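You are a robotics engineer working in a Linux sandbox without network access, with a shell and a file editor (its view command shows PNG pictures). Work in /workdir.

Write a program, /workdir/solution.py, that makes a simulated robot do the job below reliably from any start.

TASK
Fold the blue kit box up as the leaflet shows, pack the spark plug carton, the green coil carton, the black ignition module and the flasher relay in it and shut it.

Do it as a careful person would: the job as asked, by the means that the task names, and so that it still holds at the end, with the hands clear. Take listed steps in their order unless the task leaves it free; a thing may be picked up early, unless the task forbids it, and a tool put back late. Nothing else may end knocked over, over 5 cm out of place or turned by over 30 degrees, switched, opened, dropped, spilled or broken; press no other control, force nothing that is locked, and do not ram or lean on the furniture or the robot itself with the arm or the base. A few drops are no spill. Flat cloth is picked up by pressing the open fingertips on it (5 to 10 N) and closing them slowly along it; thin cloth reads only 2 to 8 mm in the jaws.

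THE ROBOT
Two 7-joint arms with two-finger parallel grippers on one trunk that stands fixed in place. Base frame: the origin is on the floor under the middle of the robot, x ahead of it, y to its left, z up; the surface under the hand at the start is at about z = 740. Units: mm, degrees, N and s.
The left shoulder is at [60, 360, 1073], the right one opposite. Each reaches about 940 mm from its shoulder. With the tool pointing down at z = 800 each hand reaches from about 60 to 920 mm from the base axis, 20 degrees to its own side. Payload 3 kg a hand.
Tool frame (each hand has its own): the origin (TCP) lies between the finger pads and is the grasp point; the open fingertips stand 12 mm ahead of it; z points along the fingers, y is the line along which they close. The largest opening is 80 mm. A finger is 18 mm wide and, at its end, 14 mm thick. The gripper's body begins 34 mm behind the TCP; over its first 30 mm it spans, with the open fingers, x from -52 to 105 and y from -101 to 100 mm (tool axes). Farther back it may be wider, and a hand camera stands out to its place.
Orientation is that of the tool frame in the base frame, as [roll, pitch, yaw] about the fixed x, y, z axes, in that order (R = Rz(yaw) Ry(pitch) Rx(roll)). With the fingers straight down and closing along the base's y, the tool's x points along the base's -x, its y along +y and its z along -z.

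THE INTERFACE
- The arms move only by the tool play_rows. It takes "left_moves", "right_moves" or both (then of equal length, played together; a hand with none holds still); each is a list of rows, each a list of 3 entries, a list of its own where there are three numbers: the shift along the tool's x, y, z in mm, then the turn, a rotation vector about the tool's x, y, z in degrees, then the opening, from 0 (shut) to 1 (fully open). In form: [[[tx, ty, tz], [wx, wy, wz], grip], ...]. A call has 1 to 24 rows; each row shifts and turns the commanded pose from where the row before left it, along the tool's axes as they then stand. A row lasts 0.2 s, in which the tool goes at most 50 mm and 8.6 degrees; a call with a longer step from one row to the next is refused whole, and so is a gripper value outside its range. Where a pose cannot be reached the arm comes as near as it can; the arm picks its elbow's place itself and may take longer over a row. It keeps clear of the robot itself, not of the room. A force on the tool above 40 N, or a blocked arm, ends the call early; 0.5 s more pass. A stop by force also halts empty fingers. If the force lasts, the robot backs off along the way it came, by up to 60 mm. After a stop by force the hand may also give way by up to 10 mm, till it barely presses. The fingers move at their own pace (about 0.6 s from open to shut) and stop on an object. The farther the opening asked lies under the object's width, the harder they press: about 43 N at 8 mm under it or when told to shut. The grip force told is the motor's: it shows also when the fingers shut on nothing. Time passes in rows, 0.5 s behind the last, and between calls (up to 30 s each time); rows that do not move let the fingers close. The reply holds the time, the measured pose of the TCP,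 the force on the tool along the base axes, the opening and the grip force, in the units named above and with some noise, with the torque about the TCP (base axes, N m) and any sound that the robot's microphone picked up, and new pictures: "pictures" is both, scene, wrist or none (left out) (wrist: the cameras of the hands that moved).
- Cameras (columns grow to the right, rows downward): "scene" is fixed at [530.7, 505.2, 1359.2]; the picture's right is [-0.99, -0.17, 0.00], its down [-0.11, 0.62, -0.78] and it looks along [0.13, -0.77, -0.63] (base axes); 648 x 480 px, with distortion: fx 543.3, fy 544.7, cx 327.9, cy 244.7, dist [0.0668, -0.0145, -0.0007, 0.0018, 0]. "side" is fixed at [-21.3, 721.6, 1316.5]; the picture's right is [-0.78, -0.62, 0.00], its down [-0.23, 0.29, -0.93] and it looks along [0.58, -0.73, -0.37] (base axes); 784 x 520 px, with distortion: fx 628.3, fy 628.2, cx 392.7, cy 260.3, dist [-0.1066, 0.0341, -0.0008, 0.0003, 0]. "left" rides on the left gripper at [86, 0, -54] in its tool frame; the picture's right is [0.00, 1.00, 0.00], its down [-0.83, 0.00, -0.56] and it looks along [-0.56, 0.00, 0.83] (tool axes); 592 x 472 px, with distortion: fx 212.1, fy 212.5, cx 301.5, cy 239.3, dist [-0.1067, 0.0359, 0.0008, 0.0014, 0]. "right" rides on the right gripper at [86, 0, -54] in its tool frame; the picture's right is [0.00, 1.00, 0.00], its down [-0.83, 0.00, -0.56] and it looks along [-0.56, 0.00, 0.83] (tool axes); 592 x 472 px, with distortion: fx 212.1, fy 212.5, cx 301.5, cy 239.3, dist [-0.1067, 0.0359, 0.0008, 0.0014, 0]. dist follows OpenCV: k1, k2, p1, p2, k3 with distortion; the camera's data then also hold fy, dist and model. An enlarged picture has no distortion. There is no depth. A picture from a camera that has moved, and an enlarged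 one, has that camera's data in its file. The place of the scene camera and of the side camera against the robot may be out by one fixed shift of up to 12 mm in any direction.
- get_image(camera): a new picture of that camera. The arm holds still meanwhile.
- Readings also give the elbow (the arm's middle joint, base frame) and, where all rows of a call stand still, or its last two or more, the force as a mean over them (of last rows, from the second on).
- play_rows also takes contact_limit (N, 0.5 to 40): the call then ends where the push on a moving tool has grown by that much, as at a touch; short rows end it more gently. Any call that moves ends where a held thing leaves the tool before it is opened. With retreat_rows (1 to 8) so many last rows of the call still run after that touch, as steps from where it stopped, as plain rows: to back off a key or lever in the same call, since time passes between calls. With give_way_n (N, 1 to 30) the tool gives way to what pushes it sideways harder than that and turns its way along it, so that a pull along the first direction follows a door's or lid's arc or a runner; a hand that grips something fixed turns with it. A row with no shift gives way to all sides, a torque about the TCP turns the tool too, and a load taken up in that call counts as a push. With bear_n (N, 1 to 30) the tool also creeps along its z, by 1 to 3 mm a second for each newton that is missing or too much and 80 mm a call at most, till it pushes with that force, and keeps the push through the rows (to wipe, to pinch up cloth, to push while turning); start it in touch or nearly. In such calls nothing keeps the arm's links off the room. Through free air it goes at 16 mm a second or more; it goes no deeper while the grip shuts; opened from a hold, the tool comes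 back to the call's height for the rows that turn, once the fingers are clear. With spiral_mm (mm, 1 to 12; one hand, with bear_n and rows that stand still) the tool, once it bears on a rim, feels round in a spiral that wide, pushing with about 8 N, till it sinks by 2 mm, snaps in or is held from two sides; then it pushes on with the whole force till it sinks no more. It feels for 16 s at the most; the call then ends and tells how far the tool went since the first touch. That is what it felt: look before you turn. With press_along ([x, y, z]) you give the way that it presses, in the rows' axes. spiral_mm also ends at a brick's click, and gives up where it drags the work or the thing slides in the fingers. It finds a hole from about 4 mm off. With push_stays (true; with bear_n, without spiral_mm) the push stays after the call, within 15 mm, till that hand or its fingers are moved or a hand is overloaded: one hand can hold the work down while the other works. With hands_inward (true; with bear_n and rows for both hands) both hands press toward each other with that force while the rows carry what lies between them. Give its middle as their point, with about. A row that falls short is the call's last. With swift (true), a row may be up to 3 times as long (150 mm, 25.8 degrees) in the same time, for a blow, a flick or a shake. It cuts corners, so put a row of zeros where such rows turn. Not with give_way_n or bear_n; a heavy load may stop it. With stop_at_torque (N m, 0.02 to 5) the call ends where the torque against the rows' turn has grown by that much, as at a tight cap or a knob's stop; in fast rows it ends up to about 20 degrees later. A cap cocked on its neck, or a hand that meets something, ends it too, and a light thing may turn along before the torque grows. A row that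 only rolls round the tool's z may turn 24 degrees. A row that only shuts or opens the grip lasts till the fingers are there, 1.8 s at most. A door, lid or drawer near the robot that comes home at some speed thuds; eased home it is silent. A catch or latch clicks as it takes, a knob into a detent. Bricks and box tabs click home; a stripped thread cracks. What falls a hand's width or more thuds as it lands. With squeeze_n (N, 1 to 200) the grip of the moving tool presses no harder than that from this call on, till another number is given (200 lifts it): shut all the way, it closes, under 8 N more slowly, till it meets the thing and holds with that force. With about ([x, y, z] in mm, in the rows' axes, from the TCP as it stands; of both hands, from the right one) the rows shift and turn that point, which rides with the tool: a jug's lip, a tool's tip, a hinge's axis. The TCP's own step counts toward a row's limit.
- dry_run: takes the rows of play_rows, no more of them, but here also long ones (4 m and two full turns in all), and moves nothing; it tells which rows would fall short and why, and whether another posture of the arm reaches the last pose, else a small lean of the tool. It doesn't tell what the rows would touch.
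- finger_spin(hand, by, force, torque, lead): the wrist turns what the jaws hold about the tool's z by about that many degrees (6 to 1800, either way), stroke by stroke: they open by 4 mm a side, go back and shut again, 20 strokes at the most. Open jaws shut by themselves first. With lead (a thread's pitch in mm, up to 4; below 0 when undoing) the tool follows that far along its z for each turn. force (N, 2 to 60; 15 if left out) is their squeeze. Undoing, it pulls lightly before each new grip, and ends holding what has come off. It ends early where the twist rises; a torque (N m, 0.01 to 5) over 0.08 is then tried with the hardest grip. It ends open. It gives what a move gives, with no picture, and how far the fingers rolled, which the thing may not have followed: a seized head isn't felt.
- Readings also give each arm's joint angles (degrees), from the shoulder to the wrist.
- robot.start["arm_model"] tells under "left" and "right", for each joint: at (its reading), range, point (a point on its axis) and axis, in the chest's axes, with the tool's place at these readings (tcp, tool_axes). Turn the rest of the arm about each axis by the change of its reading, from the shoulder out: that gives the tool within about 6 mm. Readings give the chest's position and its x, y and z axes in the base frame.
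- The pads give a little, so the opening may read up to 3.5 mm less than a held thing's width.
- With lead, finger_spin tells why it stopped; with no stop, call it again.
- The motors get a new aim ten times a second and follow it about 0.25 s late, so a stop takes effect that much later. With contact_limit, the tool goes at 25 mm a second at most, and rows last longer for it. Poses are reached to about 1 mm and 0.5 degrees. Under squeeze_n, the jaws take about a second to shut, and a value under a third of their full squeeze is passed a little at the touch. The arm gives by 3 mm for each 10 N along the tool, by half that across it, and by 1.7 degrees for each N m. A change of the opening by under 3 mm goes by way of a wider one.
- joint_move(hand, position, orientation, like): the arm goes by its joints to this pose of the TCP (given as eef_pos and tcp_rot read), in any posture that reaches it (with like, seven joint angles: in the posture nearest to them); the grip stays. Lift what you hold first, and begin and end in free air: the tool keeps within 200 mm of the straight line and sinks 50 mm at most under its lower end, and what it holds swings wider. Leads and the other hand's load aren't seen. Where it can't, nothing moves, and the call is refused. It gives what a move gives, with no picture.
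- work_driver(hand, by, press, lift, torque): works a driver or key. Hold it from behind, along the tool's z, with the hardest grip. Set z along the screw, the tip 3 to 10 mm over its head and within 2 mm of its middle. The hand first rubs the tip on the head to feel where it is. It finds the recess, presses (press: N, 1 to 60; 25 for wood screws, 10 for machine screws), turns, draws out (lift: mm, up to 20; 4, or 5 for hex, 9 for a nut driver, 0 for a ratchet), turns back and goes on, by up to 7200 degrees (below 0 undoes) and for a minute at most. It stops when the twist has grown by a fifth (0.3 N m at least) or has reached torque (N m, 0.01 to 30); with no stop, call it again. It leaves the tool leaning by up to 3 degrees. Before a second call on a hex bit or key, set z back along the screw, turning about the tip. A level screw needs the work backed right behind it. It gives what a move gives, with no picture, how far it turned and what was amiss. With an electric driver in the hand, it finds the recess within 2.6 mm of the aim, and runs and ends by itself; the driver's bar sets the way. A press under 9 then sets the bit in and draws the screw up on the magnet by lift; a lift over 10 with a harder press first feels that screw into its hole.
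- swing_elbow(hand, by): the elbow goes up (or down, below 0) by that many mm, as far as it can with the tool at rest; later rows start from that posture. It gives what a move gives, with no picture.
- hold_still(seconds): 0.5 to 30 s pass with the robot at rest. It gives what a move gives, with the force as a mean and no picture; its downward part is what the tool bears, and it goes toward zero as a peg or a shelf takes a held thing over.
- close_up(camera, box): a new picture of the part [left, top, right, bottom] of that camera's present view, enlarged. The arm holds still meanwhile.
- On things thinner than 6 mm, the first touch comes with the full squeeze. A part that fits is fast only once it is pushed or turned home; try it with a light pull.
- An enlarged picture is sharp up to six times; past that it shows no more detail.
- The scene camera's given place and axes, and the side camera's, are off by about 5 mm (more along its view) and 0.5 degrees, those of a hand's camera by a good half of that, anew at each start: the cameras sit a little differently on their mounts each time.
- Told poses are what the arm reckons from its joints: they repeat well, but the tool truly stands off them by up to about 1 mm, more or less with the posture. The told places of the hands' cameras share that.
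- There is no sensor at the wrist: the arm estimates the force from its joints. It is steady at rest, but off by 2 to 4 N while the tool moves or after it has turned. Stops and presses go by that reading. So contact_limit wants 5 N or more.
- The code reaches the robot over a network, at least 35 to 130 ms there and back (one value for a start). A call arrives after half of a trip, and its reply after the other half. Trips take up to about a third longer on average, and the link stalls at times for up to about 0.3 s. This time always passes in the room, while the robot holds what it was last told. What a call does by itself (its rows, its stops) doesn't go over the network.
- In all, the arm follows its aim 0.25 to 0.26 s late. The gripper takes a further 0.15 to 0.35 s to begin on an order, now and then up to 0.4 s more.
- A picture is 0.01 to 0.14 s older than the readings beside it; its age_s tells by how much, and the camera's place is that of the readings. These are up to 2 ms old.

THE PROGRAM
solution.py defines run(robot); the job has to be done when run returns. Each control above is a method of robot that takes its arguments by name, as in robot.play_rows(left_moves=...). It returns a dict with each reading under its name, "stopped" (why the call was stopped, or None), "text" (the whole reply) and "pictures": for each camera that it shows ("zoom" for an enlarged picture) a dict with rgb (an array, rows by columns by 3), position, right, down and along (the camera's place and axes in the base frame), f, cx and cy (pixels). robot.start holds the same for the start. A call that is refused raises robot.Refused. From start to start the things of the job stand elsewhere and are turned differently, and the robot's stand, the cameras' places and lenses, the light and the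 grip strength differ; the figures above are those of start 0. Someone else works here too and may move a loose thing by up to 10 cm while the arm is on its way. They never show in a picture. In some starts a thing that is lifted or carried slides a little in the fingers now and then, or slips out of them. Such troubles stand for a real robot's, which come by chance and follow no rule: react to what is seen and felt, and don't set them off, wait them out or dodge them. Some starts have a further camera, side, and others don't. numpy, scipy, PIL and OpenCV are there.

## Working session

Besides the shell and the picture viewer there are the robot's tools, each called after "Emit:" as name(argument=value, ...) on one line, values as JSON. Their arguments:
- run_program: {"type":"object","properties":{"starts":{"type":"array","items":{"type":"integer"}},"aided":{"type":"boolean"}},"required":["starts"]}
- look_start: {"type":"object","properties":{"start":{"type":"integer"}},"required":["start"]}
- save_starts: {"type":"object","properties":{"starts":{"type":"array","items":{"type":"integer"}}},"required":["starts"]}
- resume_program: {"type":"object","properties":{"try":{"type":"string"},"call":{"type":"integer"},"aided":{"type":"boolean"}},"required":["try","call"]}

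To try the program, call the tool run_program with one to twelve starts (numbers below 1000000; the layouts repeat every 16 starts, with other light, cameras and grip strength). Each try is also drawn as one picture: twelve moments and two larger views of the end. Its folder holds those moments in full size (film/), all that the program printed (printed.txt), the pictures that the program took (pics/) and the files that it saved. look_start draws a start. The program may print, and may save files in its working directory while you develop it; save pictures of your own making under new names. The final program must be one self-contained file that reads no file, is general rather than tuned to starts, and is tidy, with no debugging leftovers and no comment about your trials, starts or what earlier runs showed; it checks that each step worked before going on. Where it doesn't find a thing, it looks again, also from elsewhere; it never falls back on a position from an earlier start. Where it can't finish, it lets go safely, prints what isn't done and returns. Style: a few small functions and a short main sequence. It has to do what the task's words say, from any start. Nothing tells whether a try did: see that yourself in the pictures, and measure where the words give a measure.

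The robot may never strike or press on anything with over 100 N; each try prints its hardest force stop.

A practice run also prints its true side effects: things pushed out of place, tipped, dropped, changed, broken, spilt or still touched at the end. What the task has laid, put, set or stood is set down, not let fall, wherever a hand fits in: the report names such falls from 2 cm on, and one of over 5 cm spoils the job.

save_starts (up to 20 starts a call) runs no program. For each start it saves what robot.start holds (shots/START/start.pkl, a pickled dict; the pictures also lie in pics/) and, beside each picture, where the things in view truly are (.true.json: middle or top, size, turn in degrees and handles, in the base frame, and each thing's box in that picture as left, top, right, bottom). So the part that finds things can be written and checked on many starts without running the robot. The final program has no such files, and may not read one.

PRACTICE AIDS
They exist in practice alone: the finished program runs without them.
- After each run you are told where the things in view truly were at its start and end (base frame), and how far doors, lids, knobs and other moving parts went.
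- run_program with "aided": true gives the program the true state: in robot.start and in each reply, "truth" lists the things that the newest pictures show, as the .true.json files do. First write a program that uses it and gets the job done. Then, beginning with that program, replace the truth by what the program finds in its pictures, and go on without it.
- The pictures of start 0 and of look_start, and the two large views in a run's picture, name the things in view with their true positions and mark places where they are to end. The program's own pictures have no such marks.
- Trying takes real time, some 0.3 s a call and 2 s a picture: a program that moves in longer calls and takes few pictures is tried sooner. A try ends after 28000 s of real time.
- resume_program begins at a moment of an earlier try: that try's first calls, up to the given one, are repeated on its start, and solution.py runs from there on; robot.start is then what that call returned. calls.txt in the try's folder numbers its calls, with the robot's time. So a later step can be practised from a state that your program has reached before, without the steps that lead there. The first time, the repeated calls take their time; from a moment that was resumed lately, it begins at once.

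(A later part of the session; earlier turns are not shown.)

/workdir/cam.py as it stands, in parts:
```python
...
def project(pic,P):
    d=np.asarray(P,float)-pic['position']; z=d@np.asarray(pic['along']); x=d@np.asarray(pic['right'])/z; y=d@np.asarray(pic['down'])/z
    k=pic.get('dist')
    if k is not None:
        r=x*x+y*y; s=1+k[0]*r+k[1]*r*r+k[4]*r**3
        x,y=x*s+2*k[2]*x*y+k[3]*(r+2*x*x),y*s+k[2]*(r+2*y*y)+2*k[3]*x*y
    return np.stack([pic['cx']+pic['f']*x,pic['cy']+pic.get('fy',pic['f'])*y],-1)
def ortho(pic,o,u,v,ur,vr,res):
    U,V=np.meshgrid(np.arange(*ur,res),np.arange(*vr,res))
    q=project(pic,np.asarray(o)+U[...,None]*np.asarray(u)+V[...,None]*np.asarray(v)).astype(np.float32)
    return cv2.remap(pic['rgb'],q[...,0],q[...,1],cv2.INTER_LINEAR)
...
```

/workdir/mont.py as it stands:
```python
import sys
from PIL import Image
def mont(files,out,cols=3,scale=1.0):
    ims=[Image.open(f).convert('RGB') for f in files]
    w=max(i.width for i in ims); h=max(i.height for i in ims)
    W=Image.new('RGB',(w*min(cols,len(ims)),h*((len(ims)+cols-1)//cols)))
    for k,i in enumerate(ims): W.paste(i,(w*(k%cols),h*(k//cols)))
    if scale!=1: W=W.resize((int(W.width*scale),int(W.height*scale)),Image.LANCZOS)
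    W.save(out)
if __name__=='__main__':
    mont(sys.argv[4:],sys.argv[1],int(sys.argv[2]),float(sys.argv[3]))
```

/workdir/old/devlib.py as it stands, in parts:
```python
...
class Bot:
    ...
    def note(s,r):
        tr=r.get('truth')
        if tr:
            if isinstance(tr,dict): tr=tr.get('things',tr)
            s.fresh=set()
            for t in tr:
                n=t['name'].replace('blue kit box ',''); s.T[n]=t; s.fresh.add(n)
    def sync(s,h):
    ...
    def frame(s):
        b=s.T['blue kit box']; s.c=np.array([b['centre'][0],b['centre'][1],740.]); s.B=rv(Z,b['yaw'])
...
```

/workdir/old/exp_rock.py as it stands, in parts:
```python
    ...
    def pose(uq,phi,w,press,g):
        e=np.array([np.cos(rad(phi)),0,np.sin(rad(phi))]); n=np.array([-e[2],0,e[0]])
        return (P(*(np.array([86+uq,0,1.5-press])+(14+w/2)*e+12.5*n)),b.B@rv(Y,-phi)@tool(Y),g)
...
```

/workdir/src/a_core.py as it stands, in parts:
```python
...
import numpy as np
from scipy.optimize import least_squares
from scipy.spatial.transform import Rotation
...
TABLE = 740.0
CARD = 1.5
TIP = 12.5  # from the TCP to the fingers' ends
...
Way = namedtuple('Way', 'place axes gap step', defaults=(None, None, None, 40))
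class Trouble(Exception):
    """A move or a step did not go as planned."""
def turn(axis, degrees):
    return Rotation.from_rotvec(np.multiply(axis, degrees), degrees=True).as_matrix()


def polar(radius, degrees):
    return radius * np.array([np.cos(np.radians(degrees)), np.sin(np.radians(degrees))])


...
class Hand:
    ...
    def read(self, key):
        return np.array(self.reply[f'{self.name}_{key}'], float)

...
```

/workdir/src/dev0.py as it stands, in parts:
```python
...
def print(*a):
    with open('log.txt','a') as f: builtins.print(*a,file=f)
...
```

```bash
cd /workdir
cat > t1.py <<'E'
from cam import *
import numpy as np, cv2, pickle
ims=[]
for s in (0,1,2,7,10,11):
    D=pickle.load(open(f'runs/050_start{s}/survey.pkl','rb'))
    for h in ('right','left'):
        p=D[h][0]
        im=ortho(p,[0,0,740],[0,1,0],[1,0,0],(-760,340),(420,1000),2.3)
        ims.append(im)
W=np.vstack([np.hstack(ims[i:i+4]) for i in range(0,12,4)])
D=pickle.load(open(f'runs/050_start7/survey.pkl','rb'))
B=np.hstack([D['right'][0]['rgb'],D['left'][0]['rgb'],D['zoom']['rgb'][:472]])
W=np.vstack([W[:,:1912],np.pad(B,((0,0),(0,1912-B.shape[1]),(0,0)))])
cv2.imwrite('pics/a.png',W[...,::-1])
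E
python3 t1.py
```

```text
(no output)
```

View /workdir/pics/a.png

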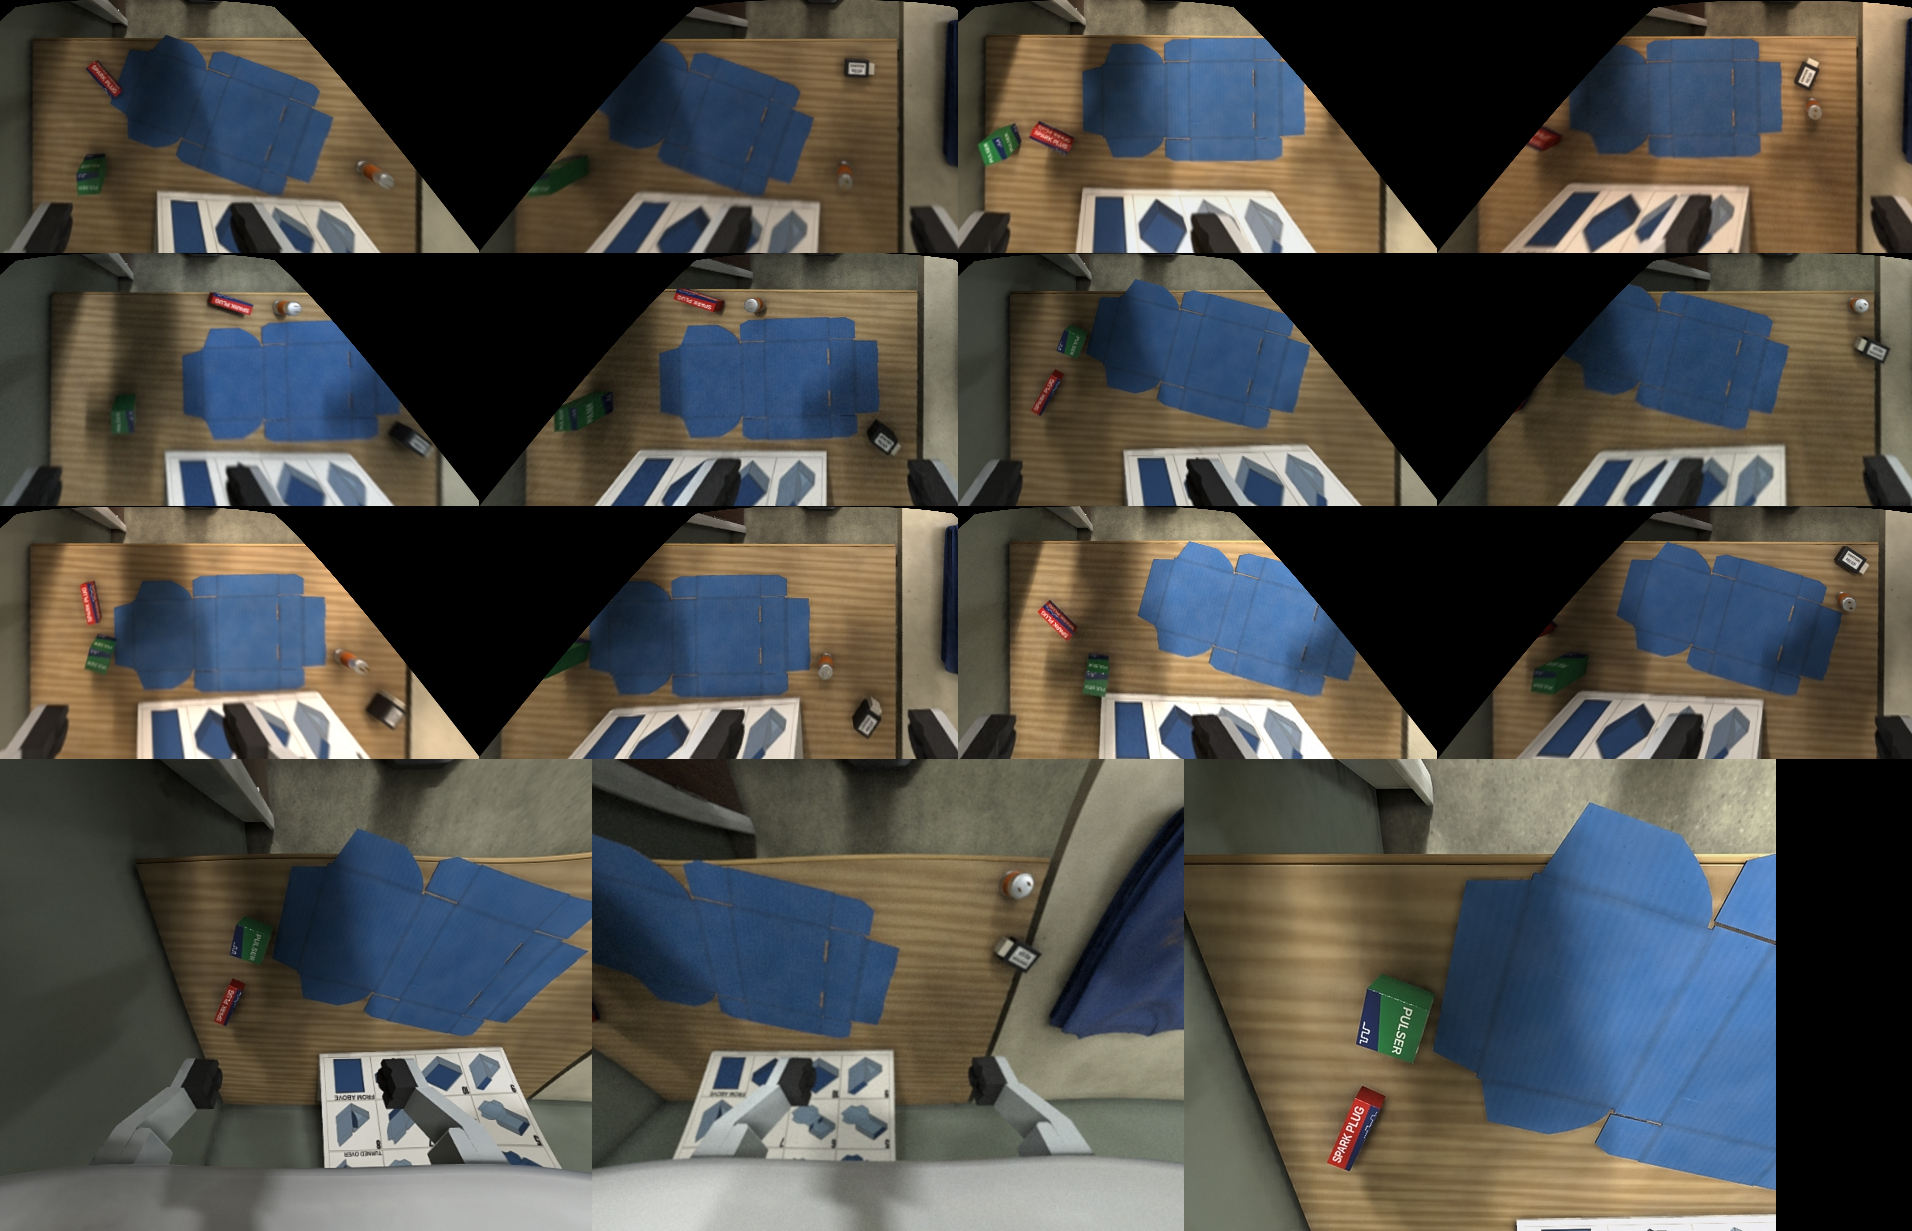

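```bash
cd /workdir && cat > t1.py <<'E'
from cam import *
import numpy as np, cv2, pickle
ims=[]
np.set_printoptions(precision=2,suppress=True,linewidth=200)
for s in range(12):
    D=pickle.load(open(f'runs/050_start{s}/survey.pkl','rb'))
    for h in ('right','left'):
        p=D[h][0]
        im=ortho(p,[0,0,740],[0,1,0],[1,0,0],(-760,340),(420,1000),2.3)
        f=cv2.GaussianBlur(im.astype(np.float32),(0,0),.7)+3; c=f/f.sum(2,keepdims=True)
        roi=c[50:170,80:400][im[50:170,80:400].sum(2)>0]
        w=roi[roi[:,0]>roi[:,2]]; b=roi[roi[:,2]>roi[:,0]+.1]
        wood=np.median(w,0); 
        print(s,h,wood,np.median(abs(w-wood),0)*100,np.median(b,0),np.median(abs(b-np.median(b,0)),0)*100)
        if s in(0,2,7,11):
            ims.append(np.clip(128+(c-wood)*1200,0,255).astype(np.uint8))
            d=np.linalg.norm(c-wood,axis=2); ims.append(np.repeat(np.clip(d*1700,0,255).astype(np.uint8)[...,None],3,2))
W=np.vstack([np.hstack(ims[i:i+4]) for i in range(0,16,4)])
cv2.imwrite('pics/a.png',W[...,::-1])
E
python3 t1.py
```

```text
0 right [0.42 0.34 0.24] [0.44 0.11 0.43] [0.21 0.32 0.46] [0.51 0.12 0.52]
0 left [0.42 0.34 0.23] [0.41 0.12 0.38] [0.22 0.32 0.46] [0.51 0.13 0.53]
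1 right [0.43 0.34 0.23] [0.52 0.12 0.49] [0.23 0.33 0.45] [0.51 0.08 0.51]
1 left [0.45 0.33 0.22] [0.62 0.17 0.58] [0.24 0.32 0.43] [0.53 0.12 0.53]
2 right [0.4  0.35 0.26] [0.36 0.19 0.44] [0.2  0.32 0.48] [0.46 0.09 0.47]
2 left [0.41 0.35 0.25] [0.48 0.21 0.54] [0.21 0.32 0.48] [0.5  0.13 0.53]
3 right [0.42 0.34 0.24] [0.42 0.14 0.39] [0.22 0.32 0.46] [0.49 0.1  0.53]
3 left [0.43 0.34 0.23] [0.42 0.14 0.41] [0.22 0.32 0.46] [0.49 0.1  0.52]
4 right [0.41 0.35 0.24] [0.42 0.15 0.5 ] [0.2  0.33 0.47] [0.48 0.08 0.5 ]
4 left [0.42 0.35 0.23] [0.64 0.23 0.68] [0.21 0.32 0.47] [0.56 0.19 0.57]
5 right [0.41 0.35 0.25] [0.44 0.14 0.45] [0.21 0.32 0.47] [0.51 0.1  0.53]
5 left [0.41 0.35 0.24] [0.47 0.13 0.5 ] [0.21 0.32 0.46] [0.5  0.1  0.54]
6 right [0.42 0.34 0.24] [0.47 0.14 0.51] [0.22 0.33 0.45] [0.49 0.08 0.48]
6 left [0.42 0.34 0.24] [0.46 0.11 0.5 ] [0.22 0.32 0.46] [0.48 0.11 0.5 ]
7 right [0.41 0.35 0.24] [0.46 0.14 0.5 ] [0.21 0.32 0.47] [0.51 0.08 0.54]
7 left [0.41 0.35 0.24] [0.38 0.14 0.41] [0.21 0.32 0.47] [0.51 0.14 0.53]
8 right [0.4  0.35 0.25] [0.44 0.15 0.56] [0.21 0.32 0.47] [0.46 0.06 0.48]
8 left [0.41 0.35 0.24] [0.5  0.16 0.59] [0.21 0.32 0.46] [0.49 0.09 0.51]
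9 right [0.43 0.34 0.23] [0.66 0.22 0.71] [0.22 0.32 0.46] [0.5  0.11 0.49]
9 left [0.41 0.34 0.24] [0.58 0.15 0.61] [0.21 0.32 0.47] [0.5  0.1  0.54]
10 right [0.43 0.34 0.23] [0.51 0.1  0.51] [0.23 0.33 0.44] [0.48 0.07 0.49]
10 left [0.42 0.34 0.24] [0.47 0.09 0.47] [0.22 0.32 0.46] [0.5  0.11 0.51]
11 right [0.42 0.34 0.24] [0.44 0.16 0.48] [0.22 0.32 0.45] [0.46 0.08 0.46]
11 left [0.42 0.34 0.24] [0.48 0.13 0.52] [0.21 0.32 0.47] [0.48 0.07 0.47]
```

View /workdir/pics/a.png

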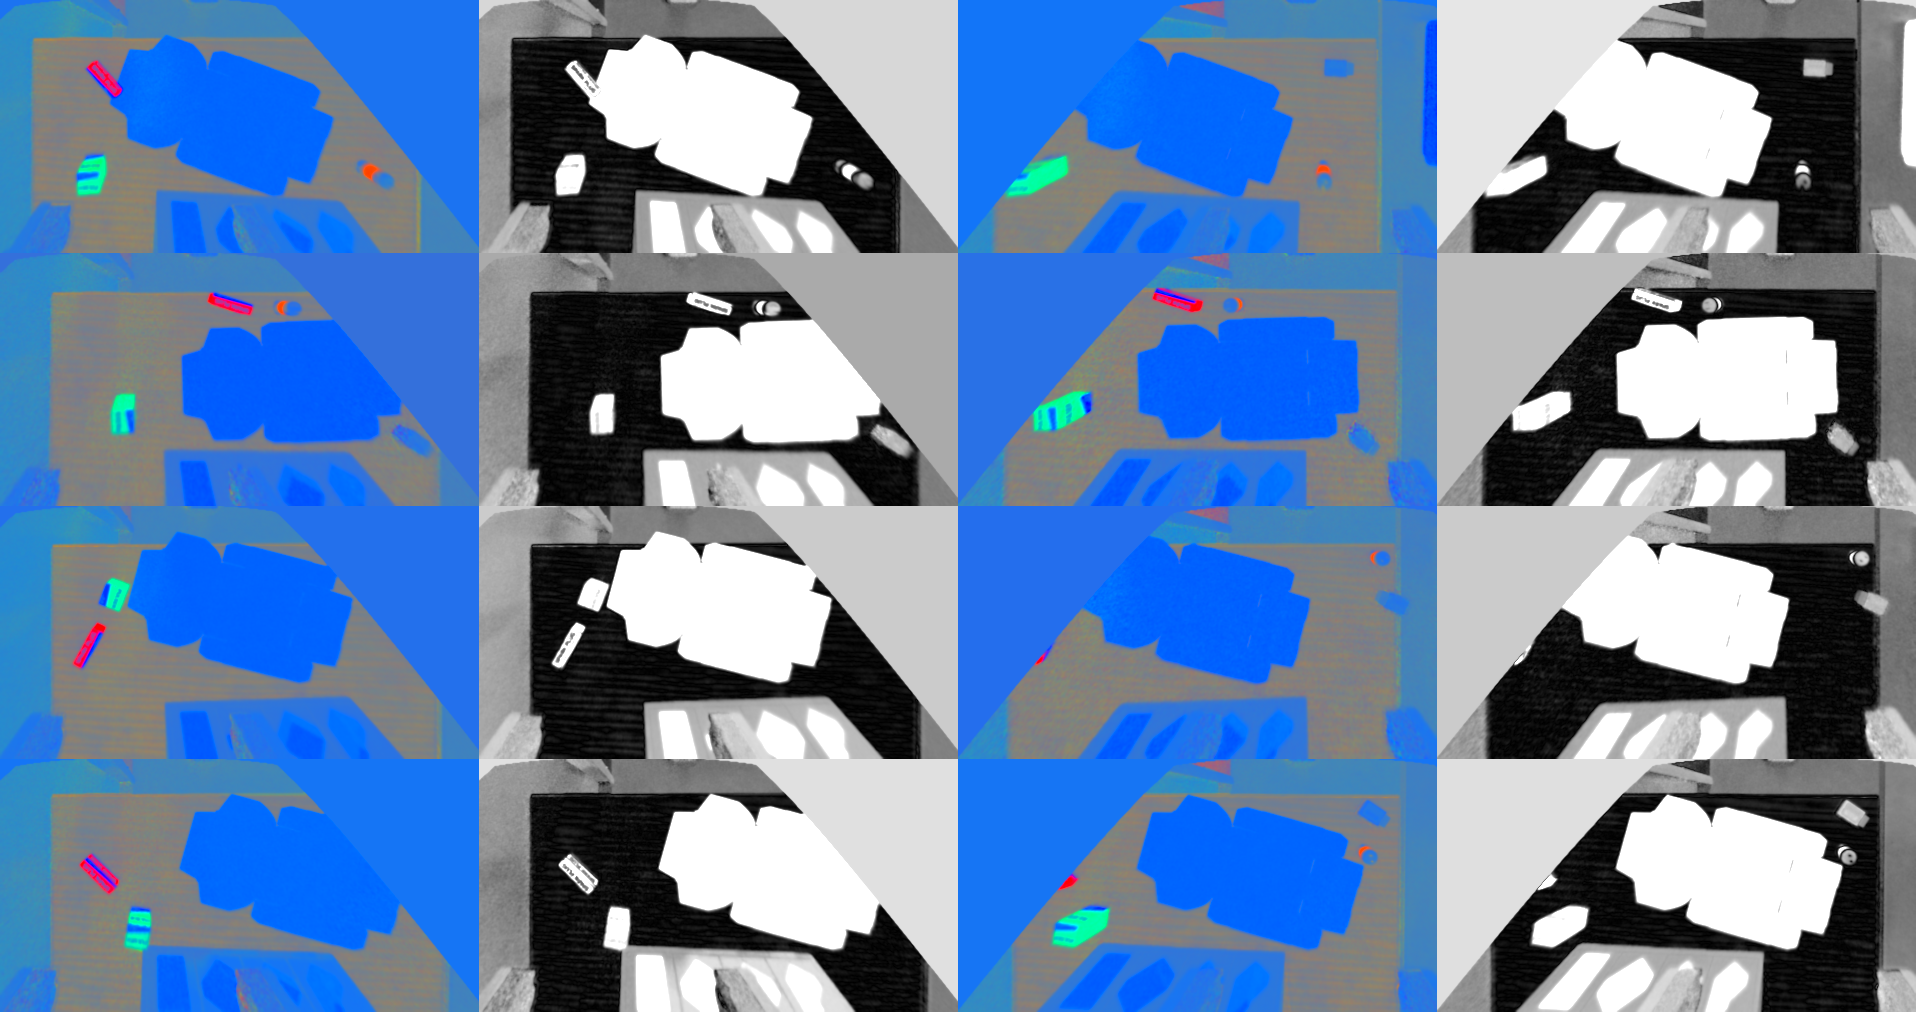

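```bash
cd /workdir && ls runs/047_start8/pics | tail -8; for r in 021 024 029 032 034 036 046 047 048 049; do echo $r $(ls runs/${r}_start8/pics/*.png | wc -l) $(ls runs/${r}_start8/pics/*.png | tail -3 | xargs -n1 basename); done; cat > t1.py <<'E'
import numpy as np, cv2, glob
fs=[sorted(glob.glob(f'runs/{r}_start8/pics/*_{h}.png'))[-1] for r,h in (('024','left'),('024','right'),('034','right'),('032','left'),('047','right'),('048','left'))]
rows=[]
for f in fs:
    im=cv2.imread(f)[...,::-1]; F=im.astype(np.float32)+3; c=F/F.sum(2,keepdims=True)
    blue=(c[...,2]-c[...,0])
    R=cv2.GaussianBlur(np.log(F[...,0]+10),(0,0),.6); th=cv2.morphologyEx(R,cv2.MORPH_TOPHAT,np.ones((5,5)))
    m=np.stack([blue>.04,blue>.14,(blue>.04)&(th<.15)],-1)*255
    rows.append(np.vstack([im[:400],m.astype(np.uint8)[:400]]))
cv2.imwrite('pics/a.png',np.vstack([np.hstack(rows[:3]),np.hstack(rows[3:])])[...,::-1])
E
python3 t1.py
```

```text
452_right.json
452_right.png
454_scene.json
454_scene.png
455_left.json
455_left.png
456_right.json
456_right.png
021 32 075_side.png 079_scene.png 080_side.png
024 21 086_side.png 090_scene.png 091_side.png
029 36 151_scene.png 152_left.png 153_right.png
032 12 214_scene.png 215_left.png 216_right.png
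034 18 249_right.png 252_right.png 254_right.png
036 28 285_scene.png 286_left.png 287_right.png
046 24 302_scene.png 303_left.png 304_right.png
047 102 454_scene.png 455_left.png 456_right.png
048 81 464_scene.png 465_left.png 466_right.png
049 48 457_scene.png 458_left.png 459_right.pngTraceback (most recent call last):
  File "/workdir/t1.py", line 2, in <module>
    fs=[sorted(glob.glob(f'runs/{r}_start8/pics/*_{h}.png'))[-1] for r,h in (('024','left'),('024','right'),('034','right'),('032','left'),('047','right'),('048','left'))]
        ~~~~~~~~~~~~~~~~~~~~~~~~~~~~~~~~~~~~~~~~~~~~~~~~~~~~^^^^
IndexError: list index out of range
```

View /workdir/pics/a.png

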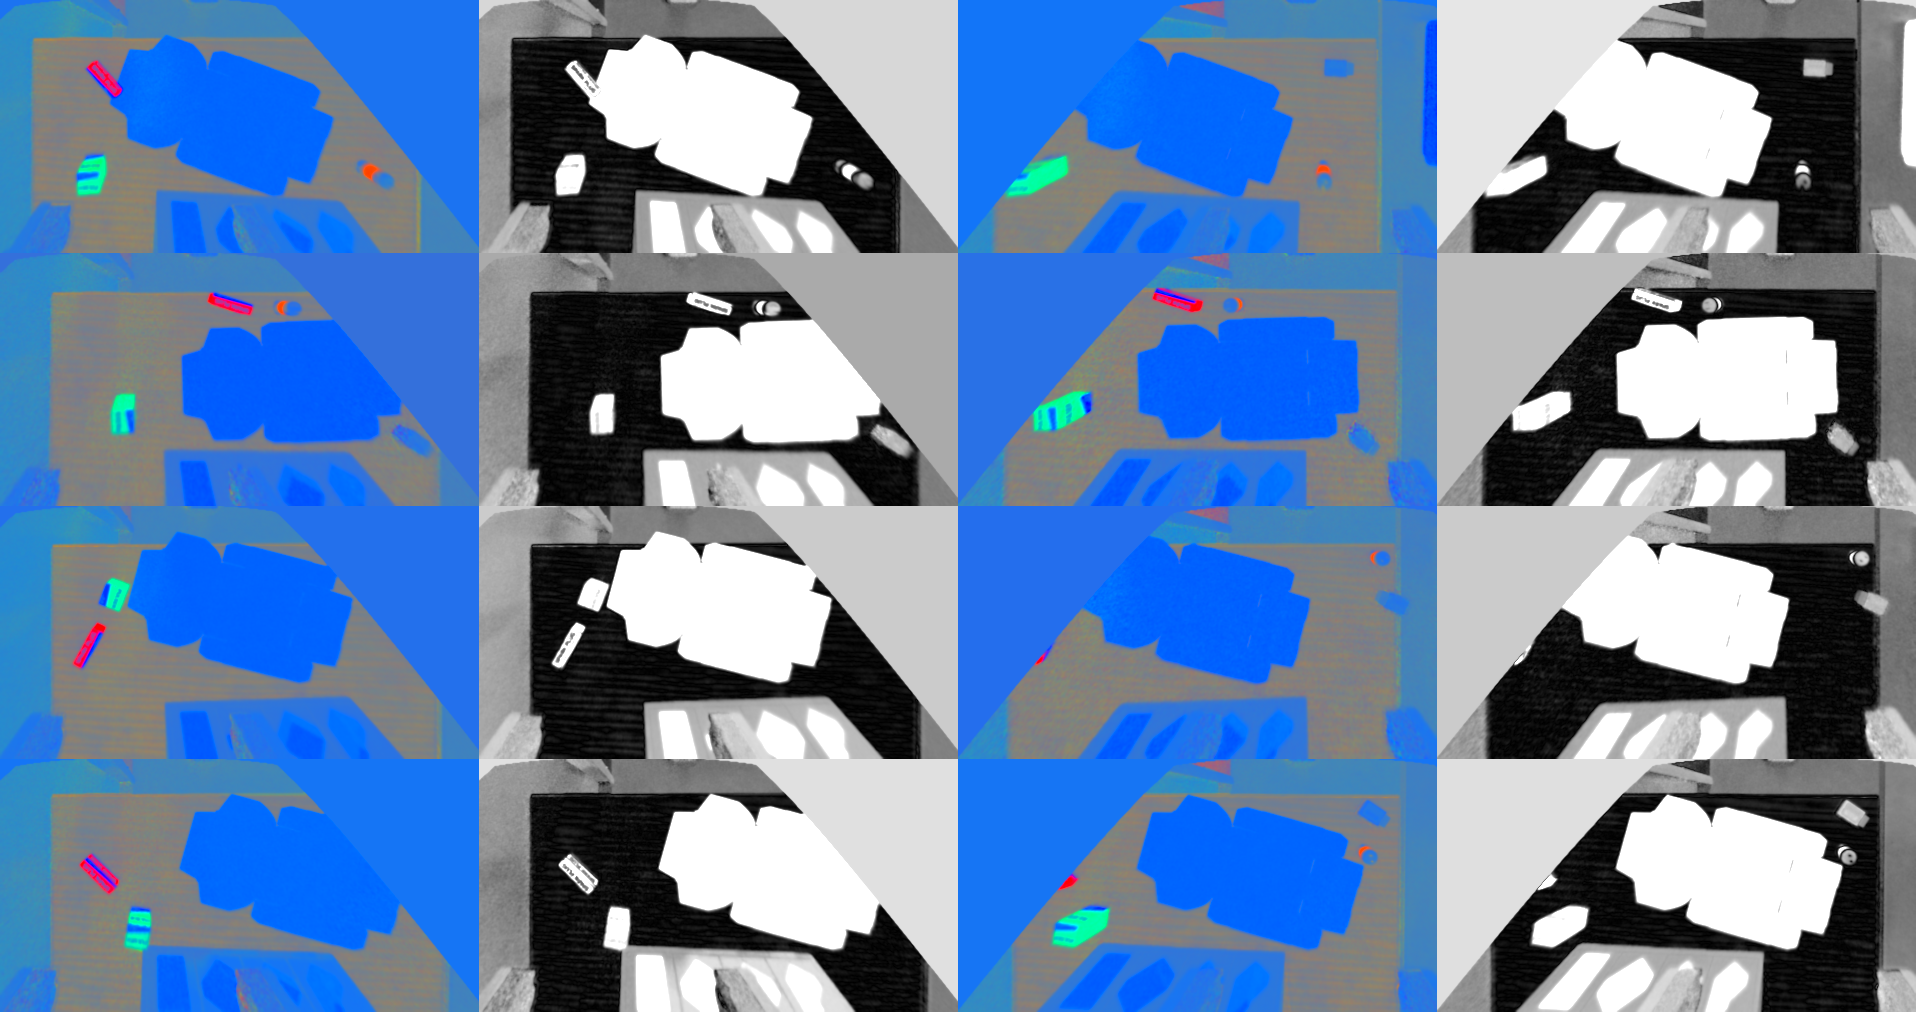

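```bash
cd /workdir && sed -i "s/^fs=.*/fs=[sorted(glob.glob(f'runs\/{r}_start8\/pics\/*_{h}.png'))[k] for r,h,k in (('029','left',1),('029','right',0),('034','right',-1),('032','left',-1),('047','right',-1),('048','left',0))]/" t1.py && python3 t1.py && python3 mont.py pics/a.png 1 0.75 pics/a.png
```

```text
(no output)
```

View /workdir/pics/a.png

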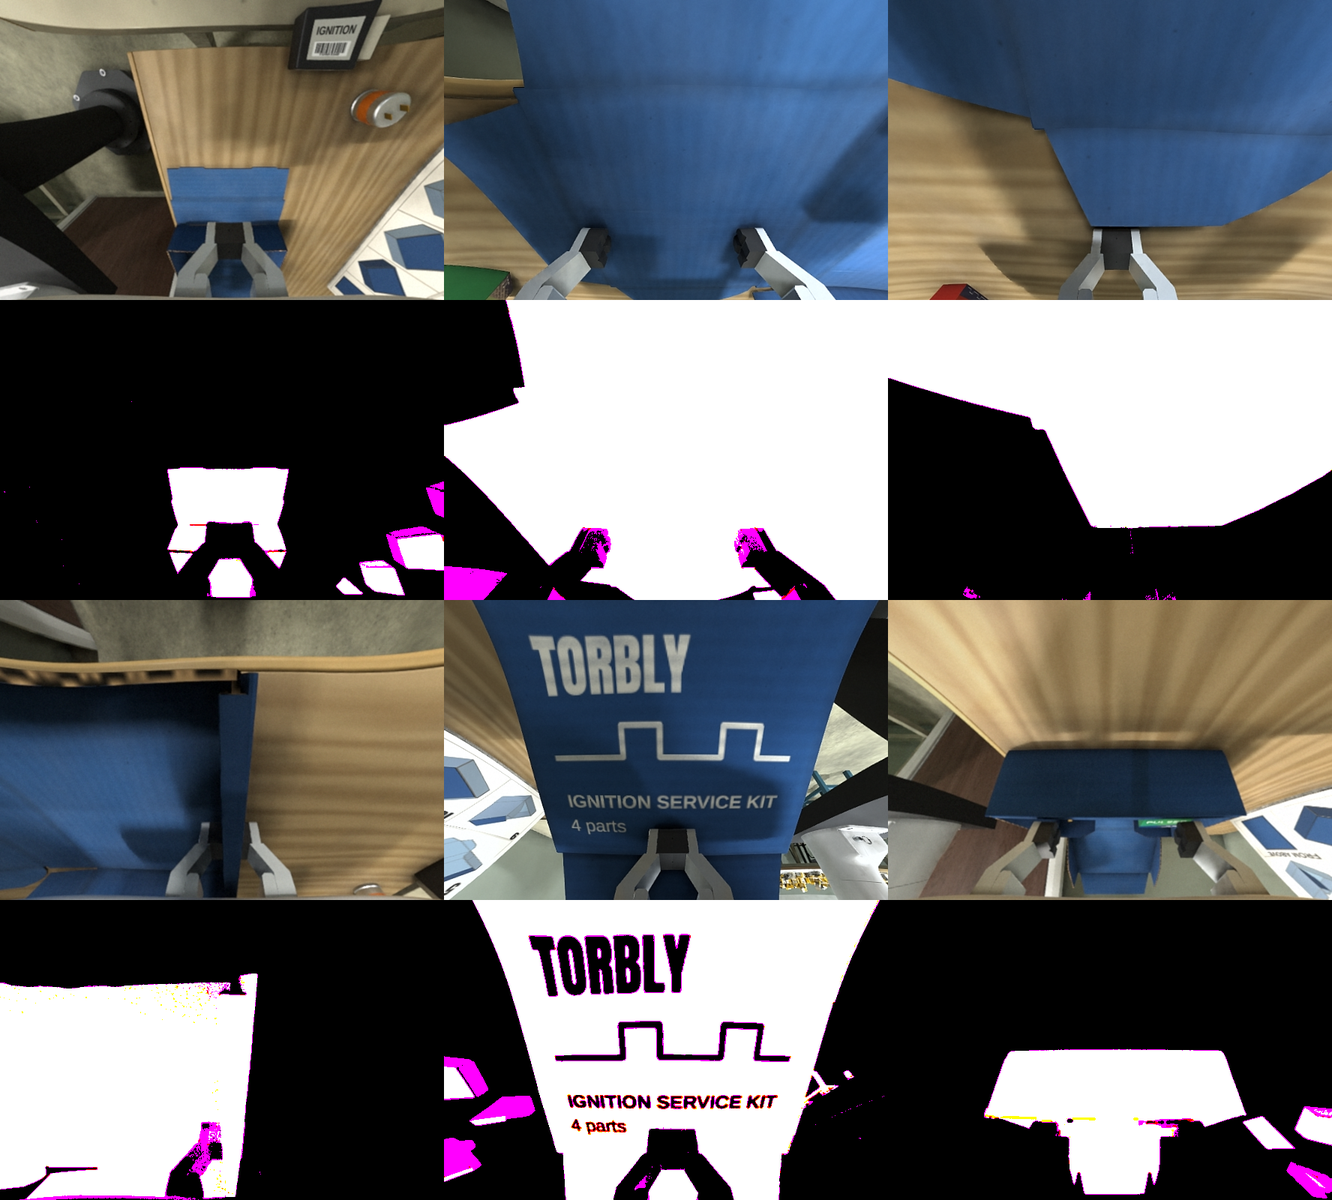

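```bash
cd /workdir && cat > src/b_model.py <<'E'


# ---------------------------------------------------------------- the things

Panel = namedtuple('Panel', 'parent out hinge outline')  # hinge: the crease's distance along out
SIDES = {'near': 1, 'far': -1}


def trapezium(half0, y0, half1, y1):
    return [(-half0, y0), (half0, y0), (half1, y1), (-half1, y1)]


def blank_panels():
    """The blank as it lies flat, parents before their children."""
    panels = {
        'front wall': Panel('floor', -Y, 74.5, trapezium(87, -74.5, 87, -127)),
        'wall top': Panel('front wall', -Y, 127, trapezium(85, -127, 85, -131.5)),
        'inner wall': Panel('wall top', -Y, 131.5, trapezium(84.5, -131.5, 81, -183.3)),
        'back wall': Panel('floor', Y, 74.5, trapezium(86, 74.5, 86, 127)),
        'lid': Panel('back wall', Y, 127, trapezium(83, 127, 83, 269)),
        'flap': Panel('lid', Y, 269, trapezium(78.5, 269, 67, 314))}
    for end, sign in SIDES.items():
        for name, parent, out, hinge, outline in (
                ('side', 'floor', sign * X, 86, [(86, -72), (138.5, -72), (138.5, 72), (86, 72)]),
                ('front ear', f'{end} side', -Y, 72, [(88.3, -72), (137, -72), (137, -113), (127, -132.5), (88.3, -132.5)]),
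                ('back ear', f'{end} side', Y, 72, [(88.3, 72), (137, 72), (137, 110), (127, 129), (88.3, 129)]),
                ('wing', 'lid', sign * X, 83, [(83, 132.5), (94, 135), (104, 141), (112, 149), (120, 161), (128, 182),
                                               (128, 247), (83, 265)])):
            panels[f'{end} {name}'] = Panel(parent, out, hinge, np.multiply(outline, (sign, 1)))
    return panels


def rim_points(outline, spacing=5):
    corners = np.c_[outline, np.full(len(outline), CARD / 2)]
    return np.concatenate([np.linspace(a, b, int(np.linalg.norm(b - a) / spacing) + 1, endpoint=False)
                           for a, b in zip(corners, np.roll(corners, 1, 0))])


PANELS = blank_panels()
RIMS = {name: rim_points(panel.outline) for name, panel in PANELS.items()}


class Box:
    """The kit box: its pose (x, y, yaw) on the table and how far each crease is folded."""

    def __init__(self, pose, angles=None):
        self.pose = np.array(pose, float)
        self.angles = angles or dict.fromkeys(PANELS, 0.0)

    def axes(self):
        return turn(Z, self.pose[2])

    def point(self, local):
        return np.asarray(local) @ self.axes().T + [*self.pose[:2], TABLE]

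    def at(self, local, axes, contact=TIP * Z, gap=None, step=40):
        """The waypoint that brings the hand's contact point to a point of the box frame."""
        axes = self.axes() @ axes
        return Way(self.point(local) - axes @ contact, axes, gap, step)

    def rims(self, eye):
        """Points round every panel, on the face that is turned to the eye."""
        frames, points = {'floor': (self.axes(), self.point((0, 0, 0)))}, []
        for name, panel in PANELS.items():
            axes, origin = frames[panel.parent]
            crease = panel.hinge * panel.out + CARD / 2 * Z
            own = axes @ turn((panel.out[1], -panel.out[0], 0), self.angles[name])
            frames[name] = own, origin + (axes - own) @ crease
            rim = RIMS[name] @ own.T + frames[name][1]
            points.append(rim + CARD / 2 * np.sign(own[:, 2] @ (eye - rim[0])) * own[:, 2])
        return np.concatenate(points)


class Part:
    """A thing to pack. Its shapes (length, width, height, symmetry) are the ways it can rest."""

    def __init__(self, name, colour, shapes, slot):
        self.name, self.colour, self.shapes, self.slot = name, colour, shapes, slot
        self.shape, self.pose = shapes[0], None

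    def corners(self, pose, shape=None):
        length, width, height, symmetry = shape or self.shape
        if symmetry < 90:
            plan = [polar(width / 2, angle) for angle in range(0, 360, 30)]
        else:
            plan = trapezium(length / 2, -width / 2, length / 2, width / 2)
        corners = np.array([(*corner, z) for z in (0, height) for corner in plan])
        return corners @ turn(Z, pose[2]).T + [*pose[:2], TABLE]


def kit_parts():
    """The parts in packing order, each with its pose in the box frame."""
    return [Part('spark plug carton', 'red', [(88, 24, 24, 180)], (0, 42, 0)),
            Part('ignition module', 'black', [(64, 38, 23, 180), (64, 23, 38, 180)], (5, -16, 90)),
            Part('flasher relay', 'orange', [(31, 31, 33, 15), (34, 30, 28, 180)], (53, -14, 0)),
            Part('coil carton', 'green', [(45, 45, 45, 90)], (-47, -14, 0))]
E
cat > src/c_see.py <<'E'


# ---------------------------------------------------------------- seeing

COLOURS = {  # shares of red, green and blue, and how far from these the colour reaches
    'wood': ((0.42, 0.34, 0.24), 0.06), 'card': ((0.215, 0.32, 0.465), 0.075), 'grey': ((0.335, 0.335, 0.33), 0.05),
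    'red': ((0.62, 0.19, 0.19), 0.1), 'orange': ((0.57, 0.3, 0.13), 0.08), 'green': ((0.23, 0.49, 0.28), 0.1)}

Room = namedtuple('Room', 'front wall end easel easel_from easel_to')


class View:
    """A new picture from a hand's camera, sorted by colour whatever the light."""

    def __init__(self, hand):
        self.hand = hand
        self.picture = picture = hand.robot.get_image(camera=hand.name)['pictures'][hand.name]
        self.eye = np.array(picture['position'], float)
        self.axes = np.c_[picture['right'], picture['down'], picture['along']]
        rgb = cv2.GaussianBlur(picture['rgb'].astype(np.float32), (0, 0), 0.6) + 3
        shares = rgb / rgb.sum(2, keepdims=True)
        wood = np.linalg.norm(shares - COLOURS['wood'][0], axis=2) < 0.05
        if wood.sum() > 2000:
            rgb = rgb * COLOURS['wood'][0] / np.median(rgb[wood], axis=0)
        shares = rgb / rgb.sum(2, keepdims=True)
        self.maps = {name: np.clip(2 - 1.5 * np.linalg.norm(shares - share, axis=2) / reach, 0, 1)
                     for name, (share, reach) in COLOURS.items()}
        self.maps['black'] = self.maps['grey'] * (rgb.sum(2) < 0.55)
        self.fingers_row = int(picture['cy'] + 0.24 * picture['f'])
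        blueness = cv2.resize(shares[..., 2] - shares[..., 0], None, fx=3, fy=3, interpolation=cv2.INTER_CUBIC)
        inside, outside = (cv2.distanceTransform(np.uint8(mask), cv2.DIST_L2, 5) for mask in (blueness > 0.07, blueness <= 0.07))
        self.depth_in_blue = cv2.resize(inside - outside, rgb.shape[1::-1], interpolation=cv2.INTER_AREA) / 3

    def project(self, points):
        picture, mount = self.picture, self.hand.mount
        ray = ((points - self.eye) @ self.axes - mount[:3]) @ turn(mount[3:], 1)
        x, y = np.moveaxis(np.clip(ray[..., :2] / np.maximum(ray[..., 2:], 1e-3), -3, 3), -1, 0)
        k1, k2, p1, p2, k3 = picture.get('dist', np.zeros(5))
        rr = x * x + y * y
        scale = 1 + rr * (k1 + rr * (k2 + rr * k3)) + 2 * (p1 * y + p2 * x)
        return np.stack([picture['cx'] + picture['f'] * (x * scale + p2 * rr),
                         picture['cy'] + picture.get('fy', picture['f']) * (y * scale + p1 * rr)], -1)

    def sample(self, image, points, beyond=0.0):
        return map_coordinates(image, np.moveaxis(self.project(points), -1, 0)[::-1], order=1, cval=beyond)

    def edge_distance(self, points):
        """How many pixels the points lie inside (+) or outside (-) the blue card's outline."""
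        return self.sample(self.depth_in_blue, points, 99)


def table_grid(spacing, height=0):
    xs, ys = np.arange(430, 1000, spacing), np.arange(-780, 380, spacing)
    return np.stack(np.meshgrid(xs, ys, TABLE + height, indexing='ij'), -1)[:, :, 0]


def longest_run(flags, values):
    runs, count = label(flags)
    if not count:
        raise Trouble('the table does not look as expected')
    inside = values[runs == np.argmax(np.bincount(runs)[1:]) + 1]
    return inside[0], inside[-1]


def find_room(views):
    """The table's front edge, the wall, the table's other end and the foot of the leaflet's easel."""
    grid = table_grid(3)
    xs, ys = grid[:, 0, 0], grid[0, :, 1]
    wood, card = (np.max([view.sample(view.maps[name], grid) for view in views], 0) > 0.7 for name in ('wood', 'card'))
    wall, end = longest_run((wood | card)[(xs > 550) & (xs < 800)].mean(0) > 0.2, ys)
    across = (ys > wall) & (ys < end)
    front, _ = longest_run(wood[:, across].mean(1) > 0.1, xs)
    first, last = longest_run(across & (wood[(xs > 910) & (xs < 950)].mean(0) < 0.3), ys)
    leaflet = ~(wood | card)[:, (ys > first) & (ys < last)]
    easel, _ = longest_run((xs > 780) & (leaflet.mean(1) > 0.15), xs)
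    return Room(front, wall, end, easel - 5, first, last)


def misfit(distances, cap):
    """Rim points may lie hidden within the blue, so those outside it count for more."""
    return np.where(distances > 0, np.minimum(distances, cap), np.minimum(-distances, 1.5 * cap)).mean(-1)


def search_box(box, views):
    """Put the box at the pose, anywhere on the table, whose outline fits the pictures best."""
    shifts = table_grid(14)[5:30, 25:68].reshape(-1, 1, 3) - TABLE * Z
    found = []
    for yaw in range(0, 360, 5):
        rims = Box((0, 0, yaw), box.angles).rims(views[0].eye)[::7]
        costs = sum(misfit(view.edge_distance(rims + shifts), 8) for view in views)
        found.append((costs.min(), *shifts[costs.argmin(), 0, :2], yaw))
    box.pose = np.array(min(found)[1:], float)


def scan_crease(box, views, name):
    """Set one crease to the angle at which its panel fits the pictures best."""
    def cost(angle):
        trial = Box(box.pose, {**box.angles, name: angle})
        return sum(misfit(view.edge_distance(trial.rims(view.eye)), 3) for view in views) + 1e-4 * abs(angle - box.angles[name])
    box.angles[name] = min(np.arange(-10.0, 125, 2.5), key=cost)


def robust(distances, scale):
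    """Residuals for least squares in which far points lose their say."""
    return distances / np.sqrt(1 + (distances / scale) ** 2)


def fit_box(box, views, scales=(3, 1)):
    """Refine the box's pose and creases; what the pictures do not show stays as it was."""
    known = np.r_[box.pose, list(box.angles.values())]

    def residuals(change, scale):
        box.pose, box.angles = (known + change)[:3], dict(zip(PANELS, (known + change)[3:]))
        return np.concatenate([robust(view.edge_distance(box.rims(view.eye)), scale) for view in views] + [0.15 * scale * change])
    change = np.zeros(len(known))
    for scale in scales:
        change = least_squares(residuals, change, args=(scale,), max_nfev=12).x
    residuals(change, 1)


def part_map(part, view, room):
    """Per pixel: above 0 where the part may be, below 0 where it is not."""
    score = 0.4 + 0.6 * view.maps[part.colour]
    for name in {'wood', 'card', 'red', 'green', 'orange'} - {part.colour}:
        score -= 1.4 * view.maps[name]
    return score
E
sed -i 's/^from scipy.optimize/from scipy.ndimage import label, map_coordinates\nfrom scipy.optimize/' src/a_core.py
cat > off.py <<'E'
import sys,glob,pickle,time,types
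src=''.join(open(f).read() for f in sorted(glob.glob('/workdir/src/[a-e]_*.py')))
exec(compile(src,'all','exec'))
np.set_printoptions(precision=2,suppress=True,linewidth=200)
def mkview(pic,name='left',mount=None,hand=None):
    h=hand or types.SimpleNamespace(name=name,mount=np.zeros(6) if mount is None else mount)
    h.robot=types.SimpleNamespace(get_image=lambda camera:{'pictures':{camera:pic}})
    return View(h)
def tdict(*trs):
    T={}
    for tr in trs:
        if isinstance(tr,dict): tr=tr.get('things',tr)
        for t in tr: T[t['name'].replace('blue kit box ','').replace('right ','near ').replace('left ','far ').replace('lid ','').replace('black ','').replace('green ','')]=t
    return T
def overlay(v,box=None,parts=(),s=1):
    im=cv2.resize(v.picture['rgb'],None,fx=s,fy=s,interpolation=cv2.INTER_CUBIC)
    if box is not None:
        P=box.rims(v.eye)
        for q,d in zip(v.project(P),v.edge_distance(P)):
            if abs(q).max()<2000: cv2.circle(im,tuple(np.int32(((q+.5)*s-.5)*16)),14,(0,255,0) if abs(d)<1 else (255,0,0) if d<0 else (255,255,0),-1,cv2.LINE_AA,4)
    for p in parts:
        if p.pose is not None: cv2.polylines(im,[cv2.convexHull(np.int32(np.clip((v.project(p.corners(p.pose))+.5)*s-.5,-3000,3000)*16))],True,(255,0,255),1,cv2.LINE_AA,4)
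    return im
def save(ims,cols,f='pics/a.png'):
    ims=list(ims)+[ims[0]*0]*(-len(ims)%cols)
    cv2.imwrite(f,np.vstack([np.hstack(ims[i:i+cols]) for i in range(0,len(ims),cols)])[...,::-1])
E
cat > t1.py <<'E'
from off import *
ims=[]
for s in range(12):
    D=pickle.load(open(f'runs/050_start{s}/survey.pkl','rb')); T=tdict(D['left'][1],D['right'][1])
    t=time.time(); V=[mkview(D[h][0],h) for h in ('left','right')]
    room=find_room(V); t1=time.time()
    b=Box((0,0,0)); search_box(b,V); t2=time.time(); p0=b.pose; fit_box(b,V,(6,3,1)); t3=time.time()
    tb=T['blue kit box']; tp=np.r_[tb['centre'][:2],tb['yaw']%360]
    print(s,np.array(room),p0-tp,b.pose-tp,np.round(list(b.angles.values())),'%.1f %.1f %.1f'%(t1-t,t2-t1,t3-t2))
    for p in kit_parts():
        v=V[T[p.name]['centre'][1]<-150]; q=v.project(np.array(T[p.name]['centre'])).astype(int)
        if s<6: ims.append(cv2.resize(np.hstack([cv2.getRectSubPix(i,(70,70),tuple(q*1.)) for i in (v.picture['rgb'],np.uint8(np.clip(128+127*part_map(p,v,room),0,255))[...,None].repeat(3,2))]),None,fx=2.5,fy=2.5))
save(ims,4)
E
python3 t1.py
```

```text
0 [ 505. -687.  213.  857. -402.   21.] [-6.  0.  0.] [-4.73 -0.02  0.17] [-0. -1. -1. -0.  0. -0.  0. -0.  0. -1.  1. -0. -0. -0.] 0.6 2.4 0.4
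1 [ 430. -699.  312.  848. -480. -222.] [-9.  6. -1.] [-8.92  5.26 -0.49] [-0. -0. -0.  0. -1.  0.  0.  0. -0.  0. -1. -0.  0. -0.] 0.3 2.4 0.5
2 [ 502. -645.  258.  869. -381.   39.] [ 2. -1. -2.] [ 1.67 -2.06 -1.17] [-1. -0. -0.  0.  1. -0.  0.  1. -0.  0. -1. -2. -0. -0.] 0.3 2.7 0.6
3 [ 502. -690.  207.  854. -468. -222.] [-7.  3. -1.] [-6.03  2.93 -0.6 ] [ 1.  0.  1.  0. -0. -0.  0.  0.  1.  0.  2. -0.  1.  1.] 0.3 2.5 0.6
4 [ 502. -648.  261.  845. -363.   63.] [-9. -6.  1.] [-7.8  -5.3   1.54] [ 0. -0. -1. -1. -0. -1.  0.  0. -0.  0.  2. -0.  0.  0.] 0.3 2.3 0.7
5 [ 505. -639.  264.  854. -396.   21.] [-4.  1. -1.] [-2.77  0.96 -0.29] [-0.  0. -0.  0. -0.  0. -0.  0. -1. -0.  1. -0. -0.  0.] 0.3 2.4 0.6
6 [ 505. -687.  207.  872. -477. -225.] [ 7. -2. -2.] [ 6.39 -1.97 -1.95] [-1. -0. -0. -0. -0. -0. -0. -0.  0. -1. -1. -0. -1.  0.] 0.3 2.3 0.5
7 [ 505. -642.  258.  857. -222.   42.] [ 4. -5.  0.] [ 2.61 -4.49  0.06] [-0. -1. -1. -0.  0.  0. -0. -1.  1.  1. -1. -0.  0. -1.] 0.3 2.3 0.6
8 [ 502. -696.  210.  869. -306.  117.] [ 4. -1. -2.] [ 3.99 -0.2  -1.48] [ 0. -0. -0. -1.  0.  1. -1.  0. -0.  0. -1. -1.  0.  0.] 0.3 2.5 0.5
9 [ 499. -636.  270.  875. -492. -201.] [ 1. -2.  1.] [ 1.49 -0.73  0.64] [-0. -0. -0.  1.  0. -1.  1. -0.  1.  0. -0. -0.  0. -0.] 0.3 2.8 0.7
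10 [ 430. -696.  210.  869. -444. -246.] [ -5. -11.  -1.] [ -4.24 -10.94  -1.02] [-0. -0. -0.  0.  0. -0.  0. -0. -0. -0.  0. -0.  0. -1.] 0.4 3.1 0.4
11 [ 499. -645.  267.  845. -432. -219.] [1. 5. 1.] [0.38 4.67 0.72] [-0.  0.  0.  0.  0.  2. -1. -0. -0. -0. -1.  0. -0. -1.] 0.4 3.1 0.5
```

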